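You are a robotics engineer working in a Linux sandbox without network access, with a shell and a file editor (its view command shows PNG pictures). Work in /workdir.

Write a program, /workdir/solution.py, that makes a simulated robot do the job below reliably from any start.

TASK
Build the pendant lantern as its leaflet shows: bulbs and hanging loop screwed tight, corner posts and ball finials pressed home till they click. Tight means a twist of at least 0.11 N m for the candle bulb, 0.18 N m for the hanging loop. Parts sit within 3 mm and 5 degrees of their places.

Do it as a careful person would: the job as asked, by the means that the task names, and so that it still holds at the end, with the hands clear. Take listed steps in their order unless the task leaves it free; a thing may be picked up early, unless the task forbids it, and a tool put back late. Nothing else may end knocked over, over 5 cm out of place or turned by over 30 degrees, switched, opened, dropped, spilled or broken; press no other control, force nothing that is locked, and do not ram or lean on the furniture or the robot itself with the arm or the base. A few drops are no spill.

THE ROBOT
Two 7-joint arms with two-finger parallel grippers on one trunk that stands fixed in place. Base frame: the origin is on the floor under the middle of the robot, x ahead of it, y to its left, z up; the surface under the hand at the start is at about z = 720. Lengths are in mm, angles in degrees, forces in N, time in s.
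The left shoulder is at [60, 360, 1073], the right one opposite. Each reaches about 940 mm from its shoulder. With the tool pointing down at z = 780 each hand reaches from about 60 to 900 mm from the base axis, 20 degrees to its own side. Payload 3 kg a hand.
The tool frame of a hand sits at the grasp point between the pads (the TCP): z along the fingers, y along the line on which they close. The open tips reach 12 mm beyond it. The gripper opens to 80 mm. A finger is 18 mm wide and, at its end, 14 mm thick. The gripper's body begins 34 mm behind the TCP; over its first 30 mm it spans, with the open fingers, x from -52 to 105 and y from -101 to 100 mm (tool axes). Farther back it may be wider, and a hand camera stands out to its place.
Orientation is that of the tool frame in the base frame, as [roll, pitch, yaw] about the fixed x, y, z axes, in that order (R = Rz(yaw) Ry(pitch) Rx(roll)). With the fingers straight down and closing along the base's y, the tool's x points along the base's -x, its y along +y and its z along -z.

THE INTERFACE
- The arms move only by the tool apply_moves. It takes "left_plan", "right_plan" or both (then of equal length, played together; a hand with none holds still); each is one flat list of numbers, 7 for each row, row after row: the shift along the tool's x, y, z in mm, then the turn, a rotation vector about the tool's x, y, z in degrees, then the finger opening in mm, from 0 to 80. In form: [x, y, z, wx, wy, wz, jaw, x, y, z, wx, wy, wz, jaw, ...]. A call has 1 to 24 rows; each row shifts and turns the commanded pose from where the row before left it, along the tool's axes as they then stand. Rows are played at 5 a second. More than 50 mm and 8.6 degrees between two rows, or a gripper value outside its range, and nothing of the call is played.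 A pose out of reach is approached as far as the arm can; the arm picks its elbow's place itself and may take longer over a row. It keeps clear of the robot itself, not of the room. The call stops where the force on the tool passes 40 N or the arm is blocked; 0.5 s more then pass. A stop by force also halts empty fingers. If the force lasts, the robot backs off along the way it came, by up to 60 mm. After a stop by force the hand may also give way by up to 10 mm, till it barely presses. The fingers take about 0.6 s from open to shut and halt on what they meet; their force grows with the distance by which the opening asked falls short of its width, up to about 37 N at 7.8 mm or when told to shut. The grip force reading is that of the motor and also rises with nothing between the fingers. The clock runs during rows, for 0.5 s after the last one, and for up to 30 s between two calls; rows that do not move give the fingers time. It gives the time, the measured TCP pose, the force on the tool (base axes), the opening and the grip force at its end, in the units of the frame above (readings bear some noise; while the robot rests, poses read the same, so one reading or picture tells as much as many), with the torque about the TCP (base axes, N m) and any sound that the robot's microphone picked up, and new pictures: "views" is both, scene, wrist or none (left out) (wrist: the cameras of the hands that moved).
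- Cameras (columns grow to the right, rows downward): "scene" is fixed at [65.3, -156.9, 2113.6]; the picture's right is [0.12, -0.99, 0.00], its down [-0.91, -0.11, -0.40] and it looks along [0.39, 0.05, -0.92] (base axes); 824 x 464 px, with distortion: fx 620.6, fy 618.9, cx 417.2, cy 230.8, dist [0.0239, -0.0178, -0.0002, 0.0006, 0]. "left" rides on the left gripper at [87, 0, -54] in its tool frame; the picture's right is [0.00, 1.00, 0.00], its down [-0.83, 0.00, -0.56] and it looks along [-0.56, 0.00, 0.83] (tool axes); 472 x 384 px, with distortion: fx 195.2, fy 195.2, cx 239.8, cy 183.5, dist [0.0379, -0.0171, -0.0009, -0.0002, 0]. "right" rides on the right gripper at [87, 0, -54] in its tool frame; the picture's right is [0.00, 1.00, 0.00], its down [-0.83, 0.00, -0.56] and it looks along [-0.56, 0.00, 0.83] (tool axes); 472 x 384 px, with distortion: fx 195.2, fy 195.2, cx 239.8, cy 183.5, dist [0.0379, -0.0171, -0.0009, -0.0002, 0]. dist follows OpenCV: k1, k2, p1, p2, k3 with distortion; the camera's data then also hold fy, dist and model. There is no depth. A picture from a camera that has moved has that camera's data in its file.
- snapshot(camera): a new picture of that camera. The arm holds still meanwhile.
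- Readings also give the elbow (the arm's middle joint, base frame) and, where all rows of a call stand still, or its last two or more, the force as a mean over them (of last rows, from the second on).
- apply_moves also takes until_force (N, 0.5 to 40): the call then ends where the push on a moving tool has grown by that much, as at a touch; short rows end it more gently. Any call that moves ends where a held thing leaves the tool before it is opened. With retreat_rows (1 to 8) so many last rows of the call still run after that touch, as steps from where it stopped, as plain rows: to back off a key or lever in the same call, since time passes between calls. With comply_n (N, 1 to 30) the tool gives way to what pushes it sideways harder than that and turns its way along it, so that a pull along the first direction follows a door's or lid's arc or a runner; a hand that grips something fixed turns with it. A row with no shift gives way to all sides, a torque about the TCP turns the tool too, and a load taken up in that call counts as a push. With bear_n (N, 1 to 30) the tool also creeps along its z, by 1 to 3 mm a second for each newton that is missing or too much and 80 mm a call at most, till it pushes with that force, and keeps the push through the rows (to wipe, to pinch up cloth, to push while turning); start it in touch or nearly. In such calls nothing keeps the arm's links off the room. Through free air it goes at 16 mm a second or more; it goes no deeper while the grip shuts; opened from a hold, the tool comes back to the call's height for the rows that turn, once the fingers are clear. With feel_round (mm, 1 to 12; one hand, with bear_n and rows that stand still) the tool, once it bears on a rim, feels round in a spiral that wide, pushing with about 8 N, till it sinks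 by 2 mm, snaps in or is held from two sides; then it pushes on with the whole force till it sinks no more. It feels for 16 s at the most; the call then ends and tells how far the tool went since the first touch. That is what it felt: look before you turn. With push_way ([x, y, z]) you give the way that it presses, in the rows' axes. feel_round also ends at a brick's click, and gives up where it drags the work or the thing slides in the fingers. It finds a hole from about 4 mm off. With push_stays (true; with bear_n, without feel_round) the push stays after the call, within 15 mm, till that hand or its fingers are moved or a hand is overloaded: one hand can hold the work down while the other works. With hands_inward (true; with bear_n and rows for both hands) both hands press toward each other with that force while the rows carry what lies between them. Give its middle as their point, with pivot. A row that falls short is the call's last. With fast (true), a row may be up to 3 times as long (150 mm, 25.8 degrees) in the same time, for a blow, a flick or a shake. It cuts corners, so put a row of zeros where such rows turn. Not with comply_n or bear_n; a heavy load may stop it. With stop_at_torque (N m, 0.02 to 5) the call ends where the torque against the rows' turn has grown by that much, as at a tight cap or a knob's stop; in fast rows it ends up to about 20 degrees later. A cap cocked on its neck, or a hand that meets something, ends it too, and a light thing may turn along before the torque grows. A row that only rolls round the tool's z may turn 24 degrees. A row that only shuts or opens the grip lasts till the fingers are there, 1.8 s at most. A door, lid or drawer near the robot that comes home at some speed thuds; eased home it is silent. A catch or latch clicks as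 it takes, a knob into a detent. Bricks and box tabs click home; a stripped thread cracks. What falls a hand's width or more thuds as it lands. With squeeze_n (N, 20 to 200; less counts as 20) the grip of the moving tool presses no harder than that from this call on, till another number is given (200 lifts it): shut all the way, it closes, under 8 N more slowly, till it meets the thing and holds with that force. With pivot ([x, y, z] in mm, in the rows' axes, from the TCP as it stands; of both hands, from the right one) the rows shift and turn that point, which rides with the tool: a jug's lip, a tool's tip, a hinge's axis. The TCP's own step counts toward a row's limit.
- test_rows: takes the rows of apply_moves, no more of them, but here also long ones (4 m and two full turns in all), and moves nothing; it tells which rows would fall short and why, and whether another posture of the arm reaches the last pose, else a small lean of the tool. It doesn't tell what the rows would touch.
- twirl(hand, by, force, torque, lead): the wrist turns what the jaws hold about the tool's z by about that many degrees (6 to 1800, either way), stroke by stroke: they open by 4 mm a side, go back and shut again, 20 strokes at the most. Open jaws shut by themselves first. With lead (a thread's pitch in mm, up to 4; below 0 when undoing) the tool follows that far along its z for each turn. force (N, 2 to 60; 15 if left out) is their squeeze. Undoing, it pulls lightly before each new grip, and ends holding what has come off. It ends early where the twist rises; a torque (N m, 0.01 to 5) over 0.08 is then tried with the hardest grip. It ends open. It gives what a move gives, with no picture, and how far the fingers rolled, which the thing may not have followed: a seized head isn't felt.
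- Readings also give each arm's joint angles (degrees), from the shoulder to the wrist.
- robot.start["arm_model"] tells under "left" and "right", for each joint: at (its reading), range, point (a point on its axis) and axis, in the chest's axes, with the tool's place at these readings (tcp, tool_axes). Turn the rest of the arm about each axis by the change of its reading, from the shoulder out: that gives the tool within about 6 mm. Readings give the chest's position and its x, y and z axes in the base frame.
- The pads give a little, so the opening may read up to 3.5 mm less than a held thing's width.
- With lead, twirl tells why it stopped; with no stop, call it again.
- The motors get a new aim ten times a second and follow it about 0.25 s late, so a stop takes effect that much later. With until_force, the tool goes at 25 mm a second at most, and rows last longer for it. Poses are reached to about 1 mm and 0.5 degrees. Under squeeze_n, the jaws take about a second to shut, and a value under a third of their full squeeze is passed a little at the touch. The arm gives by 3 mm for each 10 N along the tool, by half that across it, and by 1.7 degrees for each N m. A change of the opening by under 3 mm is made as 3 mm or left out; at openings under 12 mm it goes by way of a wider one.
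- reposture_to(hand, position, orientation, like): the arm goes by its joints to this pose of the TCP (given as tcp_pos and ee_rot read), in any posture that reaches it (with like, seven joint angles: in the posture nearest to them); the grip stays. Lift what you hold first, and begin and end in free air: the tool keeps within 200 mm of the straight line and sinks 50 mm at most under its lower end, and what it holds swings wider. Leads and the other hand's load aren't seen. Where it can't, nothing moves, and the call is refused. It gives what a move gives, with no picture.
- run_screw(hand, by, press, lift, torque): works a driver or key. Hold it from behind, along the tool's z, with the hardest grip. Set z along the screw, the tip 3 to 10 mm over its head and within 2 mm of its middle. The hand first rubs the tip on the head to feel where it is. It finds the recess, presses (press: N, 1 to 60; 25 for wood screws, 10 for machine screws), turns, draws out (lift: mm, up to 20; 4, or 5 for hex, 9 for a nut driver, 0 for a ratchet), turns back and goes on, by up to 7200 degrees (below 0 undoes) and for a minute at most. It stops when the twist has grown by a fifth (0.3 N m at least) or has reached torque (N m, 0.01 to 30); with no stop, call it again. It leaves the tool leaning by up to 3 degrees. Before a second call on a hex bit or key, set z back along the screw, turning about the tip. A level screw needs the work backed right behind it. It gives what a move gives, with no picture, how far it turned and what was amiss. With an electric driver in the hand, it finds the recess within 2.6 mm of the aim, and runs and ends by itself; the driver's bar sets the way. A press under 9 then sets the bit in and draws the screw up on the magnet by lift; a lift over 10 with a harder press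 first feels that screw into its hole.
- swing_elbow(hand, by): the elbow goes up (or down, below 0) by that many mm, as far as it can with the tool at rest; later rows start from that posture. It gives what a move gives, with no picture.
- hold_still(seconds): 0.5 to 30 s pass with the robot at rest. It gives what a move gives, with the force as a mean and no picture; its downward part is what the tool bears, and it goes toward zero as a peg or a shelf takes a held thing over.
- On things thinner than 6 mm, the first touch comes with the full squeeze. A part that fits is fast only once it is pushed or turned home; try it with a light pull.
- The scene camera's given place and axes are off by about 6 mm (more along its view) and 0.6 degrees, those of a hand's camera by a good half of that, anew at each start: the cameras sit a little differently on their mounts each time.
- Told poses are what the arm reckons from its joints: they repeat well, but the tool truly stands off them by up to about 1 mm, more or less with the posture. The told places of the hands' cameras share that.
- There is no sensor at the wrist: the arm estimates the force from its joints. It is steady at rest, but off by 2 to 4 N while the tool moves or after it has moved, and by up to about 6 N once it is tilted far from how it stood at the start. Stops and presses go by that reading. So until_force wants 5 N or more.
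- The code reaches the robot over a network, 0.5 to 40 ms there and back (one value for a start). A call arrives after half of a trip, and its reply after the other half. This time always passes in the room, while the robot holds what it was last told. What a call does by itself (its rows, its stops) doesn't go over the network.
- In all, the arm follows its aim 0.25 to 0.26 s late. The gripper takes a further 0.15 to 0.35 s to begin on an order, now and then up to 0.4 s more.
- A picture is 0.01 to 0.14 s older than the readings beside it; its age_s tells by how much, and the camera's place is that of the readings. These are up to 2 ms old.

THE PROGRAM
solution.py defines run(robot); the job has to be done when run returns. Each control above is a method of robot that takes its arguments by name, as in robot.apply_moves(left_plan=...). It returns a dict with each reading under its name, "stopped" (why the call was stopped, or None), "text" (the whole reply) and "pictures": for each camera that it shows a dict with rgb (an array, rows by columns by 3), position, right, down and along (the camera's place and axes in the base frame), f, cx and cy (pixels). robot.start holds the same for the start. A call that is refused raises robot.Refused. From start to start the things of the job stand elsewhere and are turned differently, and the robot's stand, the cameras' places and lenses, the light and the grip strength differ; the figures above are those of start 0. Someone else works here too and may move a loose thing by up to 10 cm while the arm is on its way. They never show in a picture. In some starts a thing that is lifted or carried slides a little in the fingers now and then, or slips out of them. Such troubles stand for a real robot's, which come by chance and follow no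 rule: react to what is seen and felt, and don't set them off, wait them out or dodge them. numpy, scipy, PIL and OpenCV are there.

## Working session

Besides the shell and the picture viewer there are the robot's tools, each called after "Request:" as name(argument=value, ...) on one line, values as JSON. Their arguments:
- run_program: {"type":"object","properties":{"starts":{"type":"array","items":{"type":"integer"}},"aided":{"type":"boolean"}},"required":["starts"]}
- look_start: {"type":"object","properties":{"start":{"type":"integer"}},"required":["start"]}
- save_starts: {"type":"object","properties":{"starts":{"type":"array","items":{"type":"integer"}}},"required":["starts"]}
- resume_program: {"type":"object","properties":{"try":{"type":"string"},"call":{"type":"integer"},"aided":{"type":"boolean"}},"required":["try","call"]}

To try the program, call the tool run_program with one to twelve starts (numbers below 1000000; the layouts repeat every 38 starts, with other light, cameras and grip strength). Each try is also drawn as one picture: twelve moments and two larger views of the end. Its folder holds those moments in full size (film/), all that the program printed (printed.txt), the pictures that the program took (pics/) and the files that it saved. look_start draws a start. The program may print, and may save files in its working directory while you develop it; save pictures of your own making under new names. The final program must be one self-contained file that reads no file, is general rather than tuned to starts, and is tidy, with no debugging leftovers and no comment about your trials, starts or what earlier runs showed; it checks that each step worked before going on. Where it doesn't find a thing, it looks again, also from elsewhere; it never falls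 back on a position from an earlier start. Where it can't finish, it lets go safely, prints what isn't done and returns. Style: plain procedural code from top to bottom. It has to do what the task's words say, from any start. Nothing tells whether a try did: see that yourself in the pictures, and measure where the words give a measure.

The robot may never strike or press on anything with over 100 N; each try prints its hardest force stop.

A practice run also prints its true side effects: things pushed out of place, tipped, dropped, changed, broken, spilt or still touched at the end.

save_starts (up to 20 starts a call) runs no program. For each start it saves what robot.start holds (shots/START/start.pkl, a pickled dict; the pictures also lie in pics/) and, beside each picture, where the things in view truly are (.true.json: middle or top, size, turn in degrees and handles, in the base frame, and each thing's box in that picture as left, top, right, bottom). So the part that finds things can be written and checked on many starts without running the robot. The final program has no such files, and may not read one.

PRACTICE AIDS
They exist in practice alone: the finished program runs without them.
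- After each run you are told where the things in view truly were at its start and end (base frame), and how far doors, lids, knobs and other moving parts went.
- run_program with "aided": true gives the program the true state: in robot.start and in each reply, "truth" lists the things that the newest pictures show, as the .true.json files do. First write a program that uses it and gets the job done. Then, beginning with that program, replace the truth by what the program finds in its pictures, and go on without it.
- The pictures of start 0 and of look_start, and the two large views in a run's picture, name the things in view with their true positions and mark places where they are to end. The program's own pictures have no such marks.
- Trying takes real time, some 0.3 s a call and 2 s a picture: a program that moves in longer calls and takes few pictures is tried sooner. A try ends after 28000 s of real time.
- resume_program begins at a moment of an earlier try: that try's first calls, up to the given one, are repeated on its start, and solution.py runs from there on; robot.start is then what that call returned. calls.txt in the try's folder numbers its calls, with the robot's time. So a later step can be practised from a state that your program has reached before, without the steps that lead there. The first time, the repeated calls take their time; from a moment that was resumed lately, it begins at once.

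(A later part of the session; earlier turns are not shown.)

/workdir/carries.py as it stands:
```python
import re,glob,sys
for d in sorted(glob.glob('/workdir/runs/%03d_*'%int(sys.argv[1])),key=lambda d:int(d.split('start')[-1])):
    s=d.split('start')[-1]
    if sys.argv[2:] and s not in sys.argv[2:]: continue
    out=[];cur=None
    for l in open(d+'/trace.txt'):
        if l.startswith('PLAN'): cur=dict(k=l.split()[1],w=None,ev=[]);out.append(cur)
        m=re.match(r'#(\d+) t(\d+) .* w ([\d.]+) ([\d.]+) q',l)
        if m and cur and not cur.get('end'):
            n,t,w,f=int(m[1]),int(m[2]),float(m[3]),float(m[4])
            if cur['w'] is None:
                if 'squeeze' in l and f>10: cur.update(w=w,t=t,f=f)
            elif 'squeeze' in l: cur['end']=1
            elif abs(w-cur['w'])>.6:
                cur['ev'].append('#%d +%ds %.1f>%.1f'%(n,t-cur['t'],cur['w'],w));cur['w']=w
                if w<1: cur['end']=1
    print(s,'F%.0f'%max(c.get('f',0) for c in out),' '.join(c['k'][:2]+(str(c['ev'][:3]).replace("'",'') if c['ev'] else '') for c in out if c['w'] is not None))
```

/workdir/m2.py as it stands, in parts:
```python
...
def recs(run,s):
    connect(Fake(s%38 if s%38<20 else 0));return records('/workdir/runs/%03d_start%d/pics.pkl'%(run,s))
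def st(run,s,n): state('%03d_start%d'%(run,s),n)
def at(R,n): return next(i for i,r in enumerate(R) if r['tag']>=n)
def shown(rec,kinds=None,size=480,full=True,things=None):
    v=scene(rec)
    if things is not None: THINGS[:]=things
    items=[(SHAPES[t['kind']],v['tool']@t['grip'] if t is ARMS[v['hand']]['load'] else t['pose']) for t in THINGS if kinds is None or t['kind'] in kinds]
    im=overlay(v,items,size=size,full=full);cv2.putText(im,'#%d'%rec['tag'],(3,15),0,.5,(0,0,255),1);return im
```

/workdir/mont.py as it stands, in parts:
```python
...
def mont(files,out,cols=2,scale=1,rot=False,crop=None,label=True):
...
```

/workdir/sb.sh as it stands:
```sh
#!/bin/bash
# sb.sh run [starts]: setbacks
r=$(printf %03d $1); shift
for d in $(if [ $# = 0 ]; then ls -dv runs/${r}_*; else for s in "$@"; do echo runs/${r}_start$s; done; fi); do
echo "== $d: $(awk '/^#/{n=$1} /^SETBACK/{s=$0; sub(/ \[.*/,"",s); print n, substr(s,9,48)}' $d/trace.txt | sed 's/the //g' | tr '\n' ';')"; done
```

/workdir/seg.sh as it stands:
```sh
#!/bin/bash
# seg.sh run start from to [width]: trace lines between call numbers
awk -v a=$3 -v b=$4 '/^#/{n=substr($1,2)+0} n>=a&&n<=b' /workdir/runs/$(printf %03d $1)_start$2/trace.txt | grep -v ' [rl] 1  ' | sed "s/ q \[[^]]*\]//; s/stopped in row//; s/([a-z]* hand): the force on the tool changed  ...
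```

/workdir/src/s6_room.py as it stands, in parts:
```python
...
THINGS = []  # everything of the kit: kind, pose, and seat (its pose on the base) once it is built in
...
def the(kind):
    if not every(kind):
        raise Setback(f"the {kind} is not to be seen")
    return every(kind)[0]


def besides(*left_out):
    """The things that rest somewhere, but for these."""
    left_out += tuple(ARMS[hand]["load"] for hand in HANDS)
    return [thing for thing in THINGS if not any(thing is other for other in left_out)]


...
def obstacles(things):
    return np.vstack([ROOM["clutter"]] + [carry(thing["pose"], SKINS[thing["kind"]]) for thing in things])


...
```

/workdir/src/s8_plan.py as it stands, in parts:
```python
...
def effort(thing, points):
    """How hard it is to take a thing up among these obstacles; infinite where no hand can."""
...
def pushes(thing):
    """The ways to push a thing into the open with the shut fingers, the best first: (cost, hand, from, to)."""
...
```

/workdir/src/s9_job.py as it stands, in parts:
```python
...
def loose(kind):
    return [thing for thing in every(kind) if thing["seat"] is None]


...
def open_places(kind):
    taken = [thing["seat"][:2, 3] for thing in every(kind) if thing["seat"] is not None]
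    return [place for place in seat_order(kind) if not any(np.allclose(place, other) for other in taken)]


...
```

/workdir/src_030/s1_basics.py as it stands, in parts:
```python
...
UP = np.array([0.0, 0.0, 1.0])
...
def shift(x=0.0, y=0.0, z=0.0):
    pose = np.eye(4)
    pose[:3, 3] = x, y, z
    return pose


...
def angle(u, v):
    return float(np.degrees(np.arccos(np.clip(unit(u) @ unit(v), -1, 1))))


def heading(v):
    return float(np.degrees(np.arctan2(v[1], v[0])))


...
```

Request:
run_program(starts=[3,7,8,9,11,16,17,18,19], aided=true)

```text
start 3: the program ran to its end; ended at 2003 s after 934 calls; force stops 0; side effects: none; picture: runs/032_start3/film.png
truly, at the start (base frame, mm): lantern base middle [701.0, -58.0, 765.0], turned 89.0 degrees; drip cup middle [667.0, -227.0, 726.0], turned 23.0 degrees; candle sleeve middle [553.0, -353.0, 747.0], turned 7.0 degrees; drip cup middle [575.0, -164.0, 726.0], turned -176.0 degrees; candle sleeve middle [546.0, 35.0, 747.0], turned 62.0 degrees; drip cup middle [832.0, 28.0, 726.0], turned -72.0 degrees; candle sleeve middle [824.0, -146.0, 747.0], turned 77.0 degrees; lantern roof middle [779.0, 173.0, 756.0], turned -90.0 degrees; crown collar middle [619.0, -298.0, 726.0], turned 50.0 degrees; candle bulb middle [689.0, -433.0, 736.0], turned 78.0 degrees; candle bulb middle [901.0, -283.0, 736.0], turned -84.0 degrees; candle bulb middle [544.0, -263.0, 736.0], turned 151.0 degrees; corner post middle [586.0, 324.0, 825.0], turned -95.0 degrees; ball finial middle [555.0, -117.0, 729.0], turned -62.0 degrees; corner post middle [642.0, 319.0, 825.0], turned -95.0 degrees; ball finial middle [570.0, 135.0, 729.0], turned 141.0 degrees
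truly, at the end (base frame, mm): lantern base middle [700.0, -59.0, 765.0], turned 89.0 degrees; drip cup middle [718.0, -90.0, 748.0], turned 22.0 degrees; candle sleeve middle [719.0, -27.0, 781.0], turned 7.0 degrees; drip cup middle [719.0, -28.0, 748.0], turned -177.0 degrees; candle sleeve middle [719.0, -92.0, 781.0], turned 61.0 degrees; drip cup middle [664.0, -58.0, 748.0], turned -59.0 degrees; candle sleeve middle [664.0, -58.0, 781.0], turned 76.0 degrees; lantern roof middle [701.0, -58.0, 939.0], turned -91.0 degrees; crown collar middle [701.0, -59.0, 961.0], turned 48.0 degrees; candle bulb middle [720.0, -27.0, 837.0], turned 114.0 degrees; candle bulb middle [663.0, -58.0, 837.0], turned 174.0 degrees; candle bulb middle [718.0, -91.0, 837.0], turned -67.0 degrees; corner post middle [629.0, 16.0, 826.0], turned -91.0 degrees; ball finial middle [772.0, -133.0, 928.0], turned -119.0 degrees; corner post middle [626.0, -130.0, 826.0], turned -91.0 degrees; ball finial middle [626.0, -130.0, 928.0], turned -167.0 degrees
Setback: a bulb had to be pushed into the open.
Setback: a roof is no longer where it was.
The lantern is built.

start 7: the program ran to its end; ended at 2135 s after 877 calls; force stops 0; side effects: none; picture: runs/032_start7/film.png
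truly, at the start (base frame, mm): lantern base middle [680.0, -81.0, 765.0], turned -92.0 degrees; drip cup middle [545.0, -8.0, 726.0], turned -22.0 degrees; candle sleeve middle [679.0, -237.0, 747.0], turned 24.0 degrees; drip cup middle [792.0, -242.0, 726.0], turned 81.0 degrees; candle sleeve middle [527.0, -81.0, 747.0], turned -148.0 degrees; drip cup middle [709.0, -463.0, 726.0], turned -157.0 degrees; candle sleeve middle [496.0, -140.0, 747.0], turned 1.0 degrees; lantern roof middle [716.0, 162.0, 756.0], turned -87.0 degrees; crown collar middle [809.0, -77.0, 726.0], turned 19.0 degrees; candle bulb middle [624.0, -370.0, 736.0], turned -38.0 degrees; candle bulb middle [563.0, -235.0, 736.0], turned -145.0 degrees; candle bulb middle [902.0, -370.0, 736.0], turned -99.0 degrees; corner post middle [605.0, 321.0, 825.0], turned -93.0 degrees; ball finial middle [585.0, 157.0, 729.0], turned 22.0 degrees; corner post middle [661.0, 318.0, 825.0], turned -93.0 degrees; ball finial middle [507.0, 101.0, 729.0], turned -77.0 degrees
truly, at the end (base frame, mm): lantern base middle [679.0, -81.0, 765.0], turned -92.0 degrees; candle sleeve middle [716.0, -83.0, 781.0], turned 23.0 degrees; drip cup middle [659.0, -112.0, 748.0], turned 79.0 degrees; candle sleeve middle [660.0, -113.0, 781.0], turned -150.0 degrees; drip cup middle [716.0, -82.0, 748.0], turned -159.0 degrees; lantern roof middle [679.0, -81.0, 939.0], turned -92.0 degrees; crown collar middle [679.0, -80.0, 961.0], turned 107.0 degrees; candle bulb middle [661.0, -49.0, 837.0], turned -157.0 degrees; candle bulb middle [716.0, -82.0, 837.0], turned -67.0 degrees; candle bulb middle [659.0, -113.0, 837.0], turned 173.0 degrees; corner post middle [750.0, -156.0, 826.0], turned -91.0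 degrees; ball finial middle [754.0, -10.0, 928.0], turned 62.0 degrees; corner post middle [604.0, -152.0, 826.0], turned -92.0 degrees; ball finial middle [750.0, -156.0, 928.0], turned -84.0 degrees; corner post middle [754.0, -10.0, 826.0], turned -92.0 degrees; ball finial middle [604.0, -152.0, 928.0], turned -178.0 degrees
Setback: there is no clear way for the right hand.
The lantern is built.

start 8: the program ran to its end; ended at 2128 s after 927 calls; force stops 0; side effects: none; picture: runs/032_start8/film.png
truly, at the start (base frame, mm): lantern base middle [570.0, -77.0, 765.0], turned -94.0 degrees; drip cup middle [625.0, -319.0, 726.0], turned 27.0 degrees; candle sleeve middle [387.0, 18.0, 747.0], turned 135.0 degrees; drip cup middle [448.0, -234.0, 726.0], turned -67.0 degrees; candle sleeve middle [737.0, -446.0, 747.0], turned -100.0 degrees; drip cup middle [746.0, -379.0, 726.0], turned -67.0 degrees; candle sleeve middle [504.0, -545.0, 747.0], turned -83.0 degrees; lantern roof middle [594.0, 125.0, 756.0], turned -90.0 degrees; crown collar middle [474.0, -317.0, 726.0], turned 93.0 degrees; candle bulb middle [740.0, -501.0, 736.0], turned 18.0 degrees; candle bulb middle [384.0, -155.0, 736.0], turned -44.0 degrees; candle bulb middle [737.0, -134.0, 736.0], turned 149.0 degrees; corner post middle [522.0, 268.0, 825.0], turned -83.0 degrees; ball finial middle [433.0, 118.0, 729.0], turned 157.0 degrees; corner post middle [578.0, 275.0, 825.0], turned -83.0 degrees; ball finial middle [440.0, 259.0, 729.0], turned 125.0 degrees
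truly, at the end (base frame, mm): lantern base middle [570.0, -77.0, 765.0], turned -94.0 degrees; drip cup middle [607.0, -79.0, 748.0], turned 19.0 degrees; candle sleeve middle [606.0, -80.0, 781.0], turned 131.0 degrees; drip cup middle [550.0, -108.0, 748.0], turned -70.0 degrees; candle sleeve middle [550.0, -109.0, 781.0], turned -93.0 degrees; drip cup middle [554.0, -43.0, 748.0], turned -71.0 degrees; candle sleeve middle [554.0, -44.0, 781.0], turned -87.0 degrees; lantern roof middle [570.0, -77.0, 939.0], turned -95.0 degrees; crown collar middle [570.0, -78.0, 961.0], turned 91.0 degrees; candle bulb middle [607.0, -80.0, 837.0], turned -39.0 degrees; candle bulb middle [550.0, -108.0, 837.0], turned -129.0 degrees; candle bulb middle [554.0, -44.0, 837.0], turned 156.0 degrees; corner post middle [503.0, 1.0, 826.0], turned -94.0 degrees; ball finial middle [648.0, -9.0, 928.0], turned 58.0 degrees; corner post middle [492.0, -145.0, 826.0], turned -94.0 degrees; ball finial middle [638.0, -155.0, 928.0], turned -91.0 degrees
Setback: the finial slipped out of the fingers.
Setback: the loop slipped out of the fingers.
The lantern is built.

start 9: the program ran to its end; ended at 1737 s after 905 calls; force stops 0; side effects: none; picture: runs/032_start9/film.png
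truly, at the start (base frame, mm): lantern base middle [725.0, -4.0, 765.0], turned -81.0 degrees; drip cup middle [553.0, -22.0, 726.0], turned -179.0 degrees; candle sleeve middle [691.0, -231.0, 747.0], turned 180.0 degrees; drip cup middle [878.0, -206.0, 726.0], turned 178.0 degrees; candle sleeve middle [647.0, -155.0, 747.0], turned 9.0 degrees; drip cup middle [609.0, -250.0, 726.0], turned -135.0 degrees; candle sleeve middle [714.0, -411.0, 747.0], turned 85.0 degrees; lantern roof middle [801.0, 215.0, 756.0], turned -88.0 degrees; crown collar middle [701.0, -154.0, 726.0], turned -19.0 degrees; candle bulb middle [811.0, -200.0, 736.0], turned -60.0 degrees; candle bulb middle [745.0, -178.0, 736.0], turned -71.0 degrees; candle bulb middle [773.0, -443.0, 736.0], turned -94.0 degrees; corner post middle [675.0, 363.0, 825.0], turned -81.0 degrees; ball finial middle [526.0, 278.0, 729.0], turned 40.0 degrees; corner post middle [730.0, 372.0, 825.0], turned -81.0 degrees; ball finial middle [579.0, -127.0, 729.0], turned 32.0 degrees
truly, at the end (base frame, mm): lantern base middle [724.0, -5.0, 765.0], turned -81.0 degrees; drip cup middle [760.0, 1.0, 748.0], turned 175.0 degrees; candle sleeve middle [761.0, 1.0, 781.0], turned 174.0 degrees; drip cup middle [700.0, 24.0, 748.0], turned 142.0 degrees; candle sleeve middle [710.0, -40.0, 781.0], turned 4.0 degrees; drip cup middle [711.0, -40.0, 748.0], turned -140.0 degrees; candle sleeve middle [701.0, 24.0, 781.0], turned 79.0 degrees; lantern roof middle [801.0, 215.0, 756.0], turned -88.0 degrees; crown collar middle [701.0, -154.0, 726.0], turned -19.0 degrees; candle bulb middle [701.0, 24.0, 837.0], turned 168.0 degrees; candle bulb middle [711.0, -40.0, 837.0], turned -71.0 degrees; candle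 bulb middle [761.0, 1.0, 837.0], turned -56.0 degrees; corner post middle [808.0, -65.0, 826.0], turned -81.0 degrees; ball finial middle [526.0, 278.0, 729.0], turned 40.0 degrees; corner post middle [784.0, 79.0, 826.0], turned -81.0 degrees; ball finial middle [579.0, -127.0, 729.0], turned 32.0 degrees
Setback: the post slipped out of the fingers.
Setback: something is in the way of setting the post down.
Setback: the fingers did not close on the post.
Setback: the post does not look as it did.
Setback: the post does not look as it did.
Setback: the post does not look as it did.
Setback: the fingers did not close on the post.
Not built in: post, roof, finial, finial, finial, finial, collar, loop.

start 11: the program ran to its end; ended at 2163 s after 1010 calls; force stops 0; side effects: none; picture: runs/032_start11/film.png
truly, at the start (base frame, mm): lantern base middle [716.0, -47.0, 765.0], turned 179.0 degrees; drip cup middle [512.0, 45.0, 726.0], turned -102.0 degrees; candle sleeve middle [659.0, -433.0, 747.0], turned 8.0 degrees; drip cup middle [529.0, -140.0, 726.0], turned -20.0 degrees; candle sleeve middle [661.0, -201.0, 747.0], turned 46.0 degrees; drip cup middle [917.0, -309.0, 726.0], turned 30.0 degrees; candle sleeve middle [590.0, -137.0, 747.0], turned -12.0 degrees; lantern roof middle [675.0, 159.0, 756.0], turned -168.0 degrees; crown collar middle [590.0, -69.0, 726.0], turned 129.0 degrees; candle bulb middle [770.0, -231.0, 736.0], turned -89.0 degrees; candle bulb middle [857.0, -203.0, 736.0], turned 70.0 degrees; candle bulb middle [761.0, -415.0, 736.0], turned 105.0 degrees; corner post middle [591.0, 334.0, 825.0], turned -92.0 degrees; ball finial middle [591.0, -213.0, 729.0], turned -56.0 degrees; corner post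 middle [647.0, 332.0, 825.0], turned -92.0 degrees; ball finial middle [501.0, -23.0, 729.0], turned -111.0 degrees
truly, at the end (base frame, mm): lantern base middle [714.0, -48.0, 765.0], turned 179.0 degrees; drip cup middle [714.0, -84.0, 748.0], turned -88.0 degrees; candle sleeve middle [746.0, -30.0, 781.0], turned 8.0 degrees; drip cup middle [747.0, -29.0, 748.0], turned 10.0 degrees; candle sleeve middle [714.0, -85.0, 781.0], turned 44.0 degrees; drip cup middle [683.0, -29.0, 748.0], turned 30.0 degrees; candle sleeve middle [682.0, -29.0, 781.0], turned -13.0 degrees; lantern roof middle [714.0, -48.0, 939.0], turned 178.0 degrees; crown collar middle [714.0, -48.0, 961.0], turned 128.0 degrees; candle bulb middle [714.0, -85.0, 837.0], turned -63.0 degrees; candle bulb middle [747.0, -30.0, 837.0], turned 159.0 degrees; candle bulb middle [683.0, -29.0, 837.0], turned 173.0 degrees; ball finial middle [788.0, 24.0, 928.0], turned 60.0 degrees; corner post middle [642.0, 27.0, 826.0], turned -91.0 degrees; ball finial middle [786.0, -122.0, 928.0], turned -103.0 degrees; corner post middle [640.0, -119.0, 826.0], turned -91.0 degrees
Setback: the post does not sit right.
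Setback: stopped in row 3 (left hand): the held thing left the tool; the commanded pose is now the measured one.
The lantern is built.

start 16: the program ran to its end; ended at 2002 s after 890 calls; force stops 0; side effects: none; picture: runs/032_start16/film.png
truly, at the start (base frame, mm): lantern base middle [685.0, 66.0, 765.0], turned -94.0 degrees; drip cup middle [495.0, -194.0, 726.0], turned 8.0 degrees; candle sleeve middle [804.0, -188.0, 747.0], turned 110.0 degrees; drip cup middle [885.0, -203.0, 726.0], turned -153.0 degrees; candle sleeve middle [714.0, -117.0, 747.0], turned -168.0 degrees; drip cup middle [870.0, -84.0, 726.0], turned 97.0 degrees; candle sleeve middle [723.0, -382.0, 747.0], turned 133.0 degrees; lantern roof middle [681.0, 268.0, 756.0], turned -94.0 degrees; crown collar middle [551.0, -103.0, 726.0], turned 174.0 degrees; candle bulb middle [897.0, -123.0, 735.0], turned -83.0 degrees; candle bulb middle [810.0, -289.0, 736.0], turned -70.0 degrees; candle bulb middle [724.0, -194.0, 736.0], turned 27.0 degrees; corner post middle [533.0, 435.0, 825.0], turned -93.0 degrees; ball finial middle [489.0, 79.0, 729.0], turned 42.0 degrees; corner post middle [589.0, 432.0, 825.0], turned -93.0 degrees; ball finial middle [533.0, -9.0, 729.0], turned -175.0 degrees
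truly, at the end (base frame, mm): lantern base middle [684.0, 66.0, 765.0], turned -93.0 degrees; drip cup middle [722.0, 64.0, 748.0], turned 5.0 degrees; candle sleeve middle [667.0, 99.0, 781.0], turned 106.0 degrees; drip cup middle [664.0, 35.0, 748.0], turned -155.0 degrees; candle sleeve middle [721.0, 63.0, 781.0], turned -154.0 degrees; drip cup middle [668.0, 99.0, 748.0], turned 63.0 degrees; candle sleeve middle [664.0, 35.0, 781.0], turned 132.0 degrees; lantern roof middle [684.0, 66.0, 939.0], turned -94.0 degrees; crown collar middle [685.0, 66.0, 961.0], turned 170.0 degrees; candle bulb middle [664.0, 35.0, 837.0], turned 115.0 degrees; candle bulb middle [668.0, 99.0, 837.0], turned -175.0 degrees; candle bulb middle [721.0, 64.0, 837.0], turned -10.0 degrees; corner post middle [616.0, 143.0, 826.0], turned -94.0 degrees; ball finial middle [607.0, -3.0, 928.0], turned -71.0 degrees; corner post middle [607.0, -3.0, 826.0], turned -93.0 degrees; ball finial middle [616.0, 143.0, 928.0], turned 155.0 degrees
Setback: a finial is no longer where it was.
The lantern is built.

start 17: the program ran to its end; ended at 2196 s after 1019 calls; force stops 0; side effects: none; picture: runs/032_start17/film.png
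truly, at the start (base frame, mm): lantern base middle [744.0, 14.0, 765.0], turned 89.0 degrees; drip cup middle [494.0, -243.0, 726.0], turned -30.0 degrees; candle sleeve middle [613.0, -97.0, 747.0], turned 29.0 degrees; drip cup middle [573.0, 164.0, 726.0], turned -30.0 degrees; candle sleeve middle [486.0, -15.0, 747.0], turned 126.0 degrees; drip cup middle [635.0, -255.0, 726.0], turned -89.0 degrees; candle sleeve middle [763.0, -404.0, 747.0], turned 134.0 degrees; lantern roof middle [726.0, 213.0, 756.0], turned -91.0 degrees; crown collar middle [536.0, -133.0, 726.0], turned 18.0 degrees; candle bulb middle [606.0, 19.0, 736.0], turned 56.0 degrees; candle bulb middle [843.0, -124.0, 736.0], turned -147.0 degrees; candle bulb middle [703.0, -416.0, 736.0], turned -34.0 degrees; corner post middle [610.0, 361.0, 825.0], turned -89.0 degrees; ball finial middle [621.0, 87.0, 729.0], turned -55.0 degrees; corner post middle [665.0, 362.0, 825.0], turned -89.0 degrees; ball finial middle [524.0, -73.0, 729.0], turned 16.0 degrees
truly, at the end (base frame, mm): lantern base middle [742.0, 14.0, 765.0], turned 89.0 degrees; drip cup middle [706.0, 15.0, 748.0], turned -31.0 degrees; candle sleeve middle [759.0, -19.0, 781.0], turned 27.0 degrees; drip cup middle [762.0, 46.0, 748.0], turned -31.0 degrees; candle sleeve middle [761.0, 47.0, 781.0], turned 124.0 degrees; drip cup middle [760.0, -18.0, 748.0], turned -90.0 degrees; candle sleeve middle [705.0, 15.0, 781.0], turned 132.0 degrees; lantern roof middle [742.0, 14.0, 939.0], turned -92.0 degrees; crown collar middle [742.0, 15.0, 961.0], turned 14.0 degrees; candle bulb middle [760.0, -18.0, 837.0], turned -66.0 degrees; candle bulb middle [705.0, 15.0, 837.0], turned 173.0 degrees; candle bulb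 middle [761.0, 46.0, 837.0], turned -133.0 degrees; corner post middle [814.0, -60.0, 826.0], turned -91.0 degrees; ball finial middle [671.0, 89.0, 928.0], turned 67.0 degrees; corner post middle [817.0, 86.0, 826.0], turned -91.0 degrees; ball finial middle [817.0, 86.0, 928.0], turned 78.0 degrees
Setback: a bulb had to be pushed into the open.
Setback: the post does not sit right.
The lantern is built.

start 18: the program ran to its end; ended at 2373 s after 1104 calls; force stops 0; side effects: none; picture: runs/032_start18/film.png
truly, at the start (base frame, mm): lantern base middle [621.0, -149.0, 765.0], turned 106.0 degrees; drip cup middle [765.0, -253.0, 726.0], turned -115.0 degrees; candle sleeve middle [479.0, -352.0, 747.0], turned 96.0 degrees; drip cup middle [538.0, -328.0, 726.0], turned 114.0 degrees; candle sleeve middle [598.0, -304.0, 747.0], turned 63.0 degrees; drip cup middle [626.0, -543.0, 726.0], turned -161.0 degrees; candle sleeve middle [600.0, -358.0, 747.0], turned 128.0 degrees; lantern roof middle [705.0, 65.0, 756.0], turned -90.0 degrees; crown collar middle [848.0, -140.0, 726.0], turned -162.0 degrees; candle bulb middle [858.0, -394.0, 736.0], turned 149.0 degrees; candle bulb middle [731.0, -292.0, 736.0], turned 81.0 degrees; candle bulb middle [745.0, -387.0, 736.0], turned 61.0 degrees; corner post middle [603.0, 224.0, 825.0], turned -97.0 degrees; ball finial middle [486.0, 223.0, 729.0], turned 64.0 degrees; corner post middle [659.0, 217.0, 825.0], turned -97.0 degrees; ball finial middle [558.0, -14.0, 729.0], turned -97.0 degrees
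truly, at the end (base frame, mm): lantern base middle [618.0, -147.0, 765.0], turned 108.0 degrees; drip cup middle [625.0, -111.0, 748.0], turned -112.0 degrees; candle sleeve middle [583.0, -160.0, 781.0], turned 99.0 degrees; drip cup middle [583.0, -160.0, 748.0], turned 118.0 degrees; candle sleeve middle [645.0, -172.0, 781.0], turned 67.0 degrees; drip cup middle [645.0, -171.0, 748.0], turned -142.0 degrees; candle sleeve middle [624.0, -111.0, 781.0], turned 132.0 degrees; lantern roof middle [617.0, -148.0, 939.0], turned -72.0 degrees; crown collar middle [617.0, -148.0, 961.0], turned -71.0 degrees; candle bulb middle [583.0, -159.0, 837.0], turned 177.0 degrees; candle bulb middle [645.0, -172.0, 837.0], turned -63.0 degrees; candle bulb middle [625.0, -111.0, 837.0], turned 149.0 degrees; corner post middle [710.0, -194.0, 826.0], turned -162.0 degrees; ball finial middle [710.0, -194.0, 928.0], turned -97.0 degrees; corner post middle [664.0, -55.0, 826.0], turned -72.0 degrees; ball finial middle [525.0, -101.0, 928.0], turned 119.0 degrees
Setback: stopped in row 5 (left hand): the held thing left the tool; the commanded pose is now the measured one.
Setback: the finial slipped out of the fingers.
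Setback: the collar slipped out of the fingers.
Setback: the fingers did not close on the loop.
Setback: stopped in row 13 (right hand): the held thing left the tool; the commanded pose is now the measured one.
Setback: the loop slipped out of the fingers.
The lantern is built.

start 19: the program ran to its end; ended at 2159 s after 1086 calls; force stops 0; side effects: none; picture: runs/032_start19/film.png
truly, at the start (base frame, mm): lantern base middle [565.0, -121.0, 765.0], turned 99.0 degrees; drip cup middle [390.0, -399.0, 726.0], turned -144.0 degrees; candle sleeve middle [735.0, -189.0, 747.0], turned 19.0 degrees; drip cup middle [726.0, -405.0, 726.0], turned -70.0 degrees; candle sleeve middle [474.0, -532.0, 747.0], turned -60.0 degrees; drip cup middle [432.0, 30.0, 726.0], turned -7.0 degrees; candle sleeve middle [437.0, -332.0, 747.0], turned -139.0 degrees; lantern roof middle [590.0, 141.0, 756.0], turned -86.0 degrees; crown collar middle [364.0, -293.0, 726.0], turned 157.0 degrees; candle bulb middle [694.0, -259.0, 736.0], turned 81.0 degrees; candle bulb middle [385.0, -462.0, 735.0], turned -84.0 degrees; candle bulb middle [526.0, -304.0, 736.0], turned 93.0 degrees; corner post middle [532.0, 283.0, 825.0], turned -89.0 degrees; ball finial middle [719.0, 42.0, 729.0], turned 8.0 degrees; corner post middle [588.0, 284.0, 825.0], turned -89.0 degrees; ball finial middle [388.0, -178.0, 729.0], turned -89.0 degrees
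truly, at the end (base frame, mm): lantern base middle [563.0, -122.0, 765.0], turned 99.0 degrees; drip cup middle [527.0, -127.0, 748.0], turned -153.0 degrees; candle sleeve middle [586.0, -151.0, 781.0], turned 9.0 degrees; drip cup middle [576.0, -88.0, 748.0], turned -76.0 degrees; candle sleeve middle [577.0, -87.0, 781.0], turned -66.0 degrees; drip cup middle [586.0, -150.0, 748.0], turned 2.0 degrees; candle sleeve middle [527.0, -127.0, 781.0], turned -129.0 degrees; lantern roof middle [563.0, -121.0, 939.0], turned -82.0 degrees; crown collar middle [364.0, -293.0, 726.0], turned 157.0 degrees; candle bulb middle [586.0, -151.0, 837.0], turned -28.0 degrees; candle bulb middle [526.0, -127.0, 837.0], turned -38.0 degrees; candle bulb middle [577.0, -87.0, 837.0], turned 139.0 degrees; corner post middle [646.0, -183.0, 826.0], turned -81.0 degrees; ball finial middle [624.0, -39.0, 928.0], turned 73.0 degrees; corner post middle [480.0, -60.0, 826.0], turned -82.0 degrees; ball finial middle [469.0, -211.0, 729.0], turned 48.0 degrees
Setback: the post slipped out of the fingers.
Setback: the finial slipped out of the fingers.
Setback: the finial slipped out of the fingers.
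Setback: no finial is within reach.
Setback: no finial is within reach.
Setback: no finial is within reach.
Setback: no finial is within reach.
Setback: no finial is within reach.
Setback: no finial is within reach.
Setback: no finial is within reach.
Not built in: finial, collar, loop.
```

```bash
cd /workdir; ./sb.sh 32; python3 carries.py 32;  ./seg.sh 32 9 500 990 190 | grep "^PLAN\|^SETB\|PECKS\|IDENT\|seen_grip\|look_again\|heard\|left the tool" | tail -n +8| cut -c1-170
```

```text
== runs/032_start3: #74 a bulb had to be pushed into open;#609 a roof is no longer where it was;
== runs/032_start7: #732 there is no clear way for right hand;
== runs/032_start8: #601 finial slipped out of fingers;#788 loop slipped out of fingers;
== runs/032_start9: #540 post slipped out of fingers;#662 something is in way of setting post down;#716 fingers did not close on post;#761 post does not look as it did;#806 post does not look as it did;#851 post does not look as it did;#901 fingers did not close on post;
== runs/032_start11: #535 post does not sit right;#831 stopped in row 3 (left hand): held thing lef;
== runs/032_start16: #579 a finial is no longer where it was;
== runs/032_start17: #76 a bulb had to be pushed into open;#607 post does not sit right;
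== runs/032_start18: #553 stopped in row 5 (left hand): held thing lef;#705 finial slipped out of fingers;#839 collar slipped out of fingers;#916 fingers did not close on loop;#967 stopped in row 13 (right hand): held thing l;#968 loop slipped out of fingers;
== runs/032_start19: #518 post slipped out of fingers;#631 finial slipped out of fingers;#686 finial slipped out of fingers;#838 no finial is within reach;#881 no finial is within reach;#921 no finial is within reach;#961 no finial is within reach;#1001 no finial is within reach;#1041 no finial is within reach;#1082 no finial is within reach;
3 F25 cu cu cu sl sl sl lo bu bu bu bu po po po po ro fi fi fi fi co lo
7 F32 cu cu cu sl sl sl co bu bu bu bu po po po po ro fi fi fi fi co lo
8 F33 cu cu cu sl sl sl bu bu bu po po po po ro fi fi[#601 +2s 16.9>0.0] fi fi fi co lo[#788 +2s 24.4>0.0] lo lo
9 F42 cu cu cu sl sl sl lo[#260 +9s 49.8>49.1] bu bu bu po po po po[#540 +7s 12.0>0.0] po po po
11 F28 cu cu cu sl sl sl bu bu bu lo po po po po ro fi fi fi fi[#831 +14s 28.2>10.6] fi co lo
16 F29 cu cu bu cu sl sl sl bu bu bu po po po po ro fi fi fi fi co lo
17 F42 cu cu cu sl sl sl bu bu bu bu bu po po po po ro fi fi fi fi co lo
18 F39 cu cu cu sl sl sl bu bu bu co po po po po ro[#553 +1s 27.6>7.0] ro fi fi fi[#705 +2s 16.6>0.0] fi fi fi co[#839 +5s 30.1>0.0] co lo lo[#967 +7s 49.6>7.6, #968 +9s 7.6>0.0] lo lo
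19 F31 cu cu cu sl sl sl bu bu bu po po po po[#518 +2s 11.9>0.0] po ro fi[#631 +9s 16.9>0.0] fi[#686 +7s 16.9>0.0] fi fi fi fi
IDENTIFY post [674. 142. 746.4] 319 4 [714.4 214.5 736.9] tilt 82.7 dir -119 yaw -31.9 ([784.0, 79.0, 826.0], 0, -81.0)
PLAN post left [714.4 214.5 736.9] tilt 82.7 dir -119 yaw -31.9 pick [61.2 -0. -0.] to [675.2 363.3 728.] [122.1 82.7 0.]
 fit post look_again moved [0.1 0.3 -0.] [0.1 0.1 0.] agree 0.92 
 fit post look_again moved [0.9 -0.7 0.] [0.7 -1.5 -0.2] agree 0.54 
 PECKS post 19 False
SETBACK something is in the way of setting the post down ['build', 'build_in', 'bring', 'transfer', 'set_down']
PLAN post left [635.4 56. 737.1] tilt 82.8 dir 64 yaw 151.3 pick [61.3 37.2 -22.9] to [639.8 55.8 730.] [-80.8 -45. -0.]
 fit post look_again moved [-0.4 -0.8 0.] [0.1 -0.2 -0.] agree 0.70 
 fit post look_again moved [1.1 2.9 -0.] [1.2 -2.6 -0.4] agree 0.89 
SETBACK the fingers did not close on the post ['build', 'build_in', 'bring', 'transfer', 'take', 'close_on']
PLAN post left [632.6 56.3 737.3] tilt 82.9 dir 61 yaw 147.8 pick [-122.2 7.7 22.9] to [640. 56.1 730.] [-170.8 90. -0.]
 fit post look_again moved [-1.2 -1.2 -0.] [0.3 -0.8 -0.1] agree 0.34 
 fit post look_again moved [0.9 -0.5 0.] [0.3 -0.6 -0.1] agree 0.22 
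SETBACK the post does not look as it did ['build', 'build_in', 'bring', 'transfer', 'take', 'look_again']
PLAN post left [631.8 55.4 737.5] tilt 83.1 dir 61 yaw 147.8 pick [57.8 -7.5 -22.9] to [639.6 55.7 730.] [-80.8 -90. 0.]
 fit post look_again moved [1.6 -1. 0.] [0.8 -1.9 -0.2] agree 0.32 
 fit post look_again moved [-3. 2. 0.] [0.6 -1.4 -0.2] agree 0.40 
SETBACK the post does not look as it did ['build', 'build_in', 'bring', 'transfer', 'take', 'look_again']
PLAN post left [631.5 54.8 737.8] tilt 83.2 dir 61 yaw 147.9 pick [-122.1 -17.6 22.9] to [639.9 55.6 730.] [99.3 65. -0.]
 fit post look_again moved [0.2 0.1 -0.] [0.1 -0.2 -0.] agree 0.36 
 fit post look_again moved [1. -1.3 0.] [1.3 -3.2 -0.4] agree 0.31 
SETBACK the post does not look as it did ['build', 'build_in', 'bring', 'transfer', 'take', 'look_again']
PLAN post left [631.6 55.6 738.] tilt 83.4 dir 61 yaw 147.9 pick [57.9 12.8 -22.9] to [639.7 56. 730.] [-80.8 -70. 0.]
 fit post look_again moved [1.6 0.2 -0.] [0.1 -0.3 -0.] agree 0.63 
 fit post look_again moved [1.1 -0.6 0.] [1.3 -3.1 -0.4] agree 0.57 
SETBACK the fingers did not close on the post ['build', 'build_in', 'bring', 'transfer', 'take', 'close_on']
```

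```bash
cd /workdir; ./seg.sh 32 9 536 541 170;  ./seg.sh 32 9 590 612 170 | grep -v "^ fit"; ./seg.sh 32 9 660 668 170; cat > x1.py <<'E'
from m2 import *
R=recs(32,9)
L=[r['tag'] for r in R if 'take' in r['who'] and r['tag']>560];print(L)
mont([shown(R[at(R,n)],['post']) for n in [586,589]+L[:4]],'/workdir/v/a.png',3)
E
python3 x1.py
```

```text
#536 t1219 l 4 jaw [841.6 390. 894.7] [9.1 0.2 -0.2] F [1. 0.6 1.3] w 12.0 42.1 
#537 t1221 l 6 [840.9 389.9 939.9] [9.1 0.2 -0.2] F [0.3 0.4 0.] w 12.0 41.7 
#539 look 97
 held post true-belief in tool [104.6 -297.5 45.4] tilt 0.3/0.0
#540 t1226 l 21 [678.8 174. 941.8] [9.2 0.2 -0.2] F [0.5 1.2 1.] w 0.0 32.5 14 (left hand): the held thing left the tool; the commanded pose is now the measured one 
SETBACK the post slipped out of the fingers ['build', 'build_in', 'bring', 'transfer', 'insert', 'check_load', 'travel', 'make_way', 'go_if_clear', 'play']
#541 t1227 r 4 jaw [379.5 -560.3 1078.3] [-29.8 -0.1 0.2] F [-0.2 -0.6 -0.2] w 48.4 0.0 
#590 look 111
#591 t1296 l 22 [675.4 145. 853.6] [-24.4 10.1 0.2] F [1.5 -0.4 -0.1] w 79.7 0.0 
#593 look 112
#594 t1301 l 18 [671.7 143.8 853.6] [55.5 10.2 0.1] F [1.2 0.1 0.7] w 79.7 0.0 
#596 look 113
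IDENTIFY post [674. 142. 746.4] 319 4 [714.4 214.5 736.9] tilt 82.7 dir -119 yaw -31.9 ([784.0, 79.0, 826.0], 0, -81.0)
CHECKPOINT 596 surveyed
CHECKPOINT 596 post
PLAN post left [714.4 214.5 736.9] tilt 82.7 dir -119 yaw -31.9 pick [61.2 -0. -0.] to [675.2 363.3 728.] [122.1 82.7 0.]
#597 t1321 l 10 [664. 123.3 794.7] [61.2 0.1 0.1] F [0.1 0.3 -0.7] w 31.8 0.0 
#599 look 114
#600 t1323 l 4 jaw [664. 123.4 794.7] [61.2 0.1 0.1] F [0. 0.3 -0.7] w 31.8 0.0 
#602 t1326 l 8 uf10.0} [663.7 123.8 749.9] [61.2 0.1 0.1] F [-0.2 0.4 1.7] w 31.8 0.1 
#603 t1327 l 4 jaw [663.7 123.8 749.9] [61.2 -0.3 -0.] F [0.3 0.7 1.] w 12.0 42.2 
#604 t1329 l 6 [663.7 123.7 795.3] [61.2 -0.4 0.] F [0.8 1. -0.9] w 12.0 41.5 
#605 t1338 l 23 [675.9 362.7 878.9] [121.9 82.6 -0.1] F [1.4 -0.6 -0.7] w 12.0 41.8 
#606 t1339 l 5 uf10.0} [675.6 362.7 864.3] [121.9 82.6 -0.1] F [1.8 -0.4 -0.6] w 12.0 41.8 
#607 t1341 l 7 uf7.0} [675.9 362.5 860.4] [121.9 82.6 -0.] F [2. -0.6 0.] w 12.0 42.2 6 FORCE 
#609 t1343 l 1 uf10.0} [675.9 362.8 863.3] [122.4 82.6 -0.] F [2.3 -0.3 -1.5] w 12.0 41.6 
#610 t1344 l 7 uf7.0} [676. 362.2 860.4] [122.4 82.6 -0.] F [1.9 0.3 -0.1] w 12.0 42.2 6 FORCE 
#612 t1346 l 2 uf10.0} [674.7 364.1 864.1] [122. 82.6 -0.1] F [2.2 0.4 -0.5] w 12.0 41.6 
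#660 t1398 l 2 uf10.0} [672.9 361.4 863.4] [121.9 82.8 0.2] F [2.2 0.1 -1.3] w 12.0 41.8 
#661 t1399 l 7 uf7.0} [673. 361.4 861.1] [121.9 82.7 0.3] F [2.1 0. 0.] w 12.0 42.0 5 FORCE 
 PECKS post 19 False
SETBACK something is in the way of setting the post down ['build', 'build_in', 'bring', 'transfer', 'set_down']
#663 t1401 r 4 jaw [379.1 -559.4 1080.] [-30.2 0.2 0.1] F [1.1 -0.8 -0.5] w 79.5 0.0 
#664 t1403 l 6 uf15.0} [672.8 360.9 896.1] [121.8 82.7 0.2] F [1.3 0. -1.8] w 12.0 41.9 
#665 t1408 l 24 [666.5 166.3 814.3] [61.3 0. -0.4] F [0.8 1.1 -0.6] w 12.0 42.0 
#666 t1410 l 5 [664.4 122.5 796.] [61.3 -0. -0.4] F [0.5 0.7 -1.8] w 12.0 42.0 
#667 t1413 l 12 uf7.0} [665.1 122.5 751.2] [61.3 0. -0.4] F [0.2 0.3 -0.5] w 12.0 41.4 
#668 t1415 l 4 jaw [665.2 122.4 751.3] [61.3 0. -0.4] F [0.3 0.3 0.1] w 32.1 0.0 
[599, 712, 761, 806, 851, 897]
```

View /workdir/v/a.png

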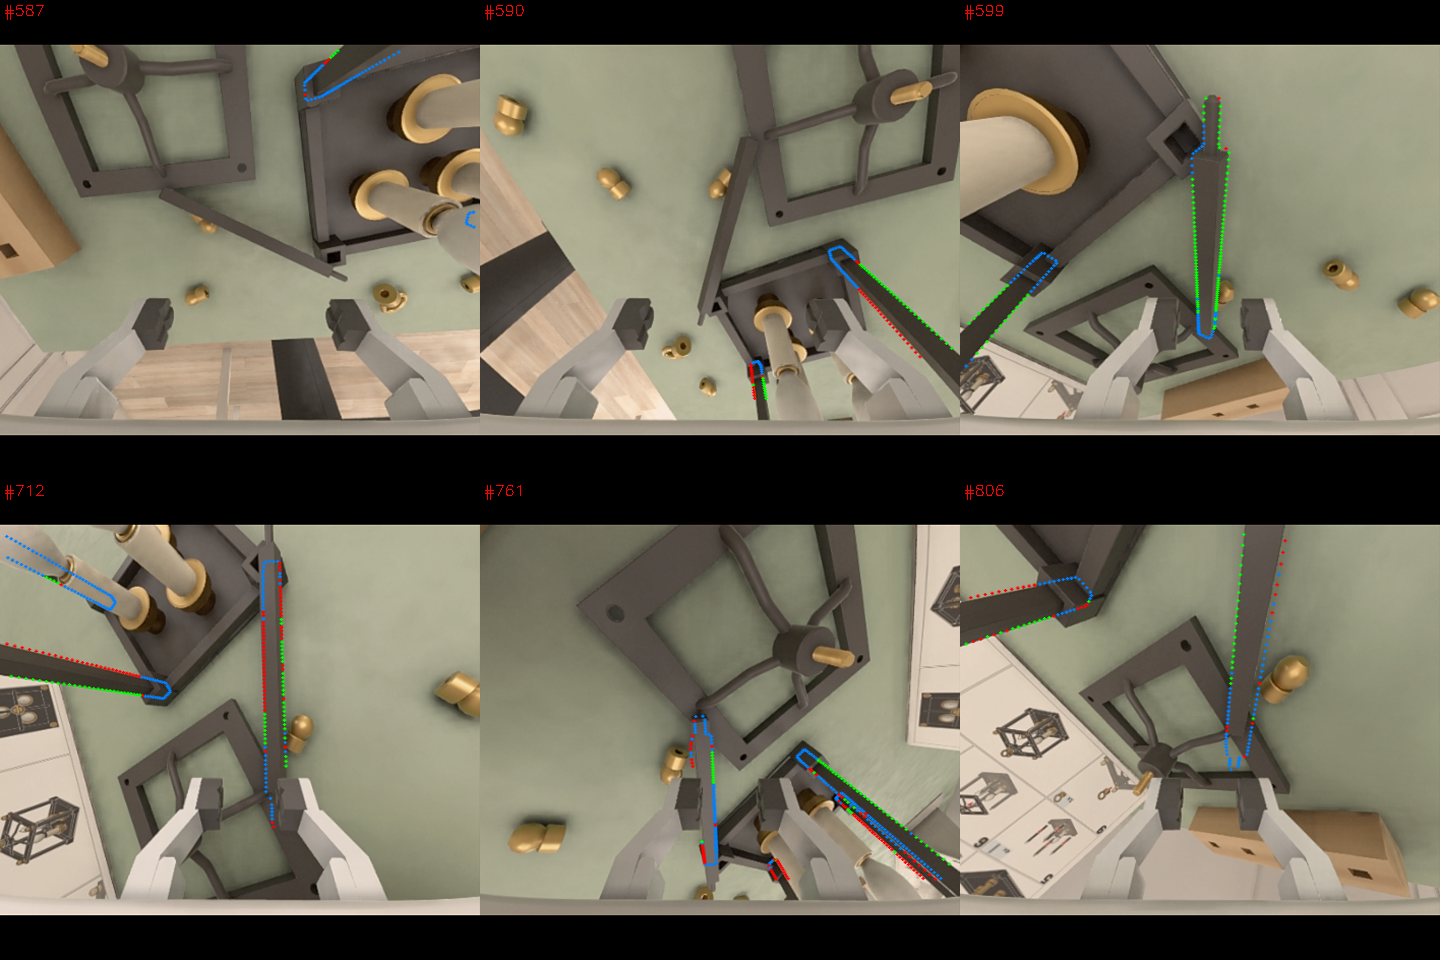

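```bash
cd /workdir; ./seg.sh 32 19 600 840 190 | grep "^PLAN\|^SETB\|IDENT\|heard\|left the tool" | cut -c1-170; cat > x1.py <<'E'
from m2 import *
st(32,19,838)
print([(t['kind'],t['pose'][:3,3].round(),round(angle(t['pose'][:3,2],UP)),round(heading(t['pose'][:3,2]))) for t in THINGS if t['seat'] is None])
T=list(THINGS);t=loose('finial')[0];pts=obstacles(besides(t))
print(effort(t,pts),len(pushes(t)),the('base')['pose']@shift(*open_places('finial')[0]))
R=recs(32,19)
mont([shown(R[at(R,n)],['finial'],things=T) for n in [852,855]],'/workdir/v/a.png',3)
E
python3 x1.py
```

```text
PLAN finial right [416.2 106.6 727.8] tilt 85.9 dir -87 yaw 2.6 pick [92.6 19.1 -0.] to [645.4 -181.8 916.] [-66.5 105. -0.]
#631 t1330 r 24 [416.2 91.1 884.5] [93.3 19.2 -0.1] F [0.4 -0.4 -0.2] w 0.0 23.3 5 (right hand): the held thing left the tool; the commanded pose is now the measured one 
SETBACK the finial slipped out of the fingers ['build', 'build_in', 'bring', 'transfer', 'insert', 'check_load', 'travel', 'make_way', 'go_if_clear', 'play']
PLAN finial right [402.4 -179.6 727.8] tilt 86.0 dir 170 yaw -99.8 pick [-9.8 4. 0.] to [646.4 -183.5 916.] [-81.5 90. -0.]
#686 t1416 r 24 [388.1 -179.2 977.4] [-9.3 4. 0.] F [-2.1 -0.2 -1.7] w 0.0 23.5 9 (right hand): the held thing left the tool; the commanded pose is now the measured one {
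SETBACK the finial slipped out of the fingers ['build', 'build_in', 'bring', 'transfer', 'insert', 'check_load', 'travel', 'make_way', 'go_if_clear', 'play']
PLAN finial right [482.6 22. 727.8] tilt 86.0 dir 125 yaw -145.0 pick [125. 31. -0.] to [646. -183.1 916.] [113.5 -55. -0.]
#757 t1537 r 23 uf28.0} [646.5 -181.6 954.1] [107.1 -0.1 -0.2] F [0.2 0.9 1.2] w 0.0 23.7 21 FORCE {'heard': 'snap'}
PLAN finial left [367.8 -68.8 727.8] tilt 86.0 dir -100 yaw -9.7 pick [-99.7 41. -0.] to [501.9 -204.5 916.] [-21.7 -45. -0.]
#791 t1604 l 23 uf28.0} [501.6 -204. 953.6] [8.2 0.1 -0.3] F [-2.7 -1.3 1.7] w 0.0 23.5 23 FORCE {'heard': 'snap'}
PLAN finial left [719.8 57.5 727.7] tilt 85.9 dir -92 yaw -2.2 pick [-2.2 -15. -0.] to [629.9 99.9 727.8] [-45. -15. 0.1]
PLAN finial left [629.9 99.9 727.8] tilt 86.0 dir -135 yaw -45.0 pick [-135. -4. -0.] to [624.9 -37.9 916.] [-96.6 -90. -0.]
#834 t1695 l 23 uf28.0} [624.2 -39.7 953.7] [-95.1 0.1 0.3] F [-0.8 -1.9 1.9] w 0.0 23.5 23 FORCE {'heard': 'snap'}
SETBACK no finial is within reach ['build', 'build_in', 'bring', 'next_carry']
[('base', array([ 564., -120.,  720.]), 0, 0), ('block', array([ 555., -420.,  720.]), 0, -78), ('rack', array([615., 285., 720.]), 0, -105), ('loop', array([ 419., -253.,  735.]), 103, -11), ('collar', array([ 363., -293.,  720.]), 0, 145), ('finial', array([ 479., -221.,  728.]), 86, 136)]
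inf 0 [[ -0.15  -0.99   0.   480.74]
 [  0.99  -0.15   0.   -59.12]
 [  0.     0.     1.   720.  ]
 [  0.     0.     0.     1.  ]]
```

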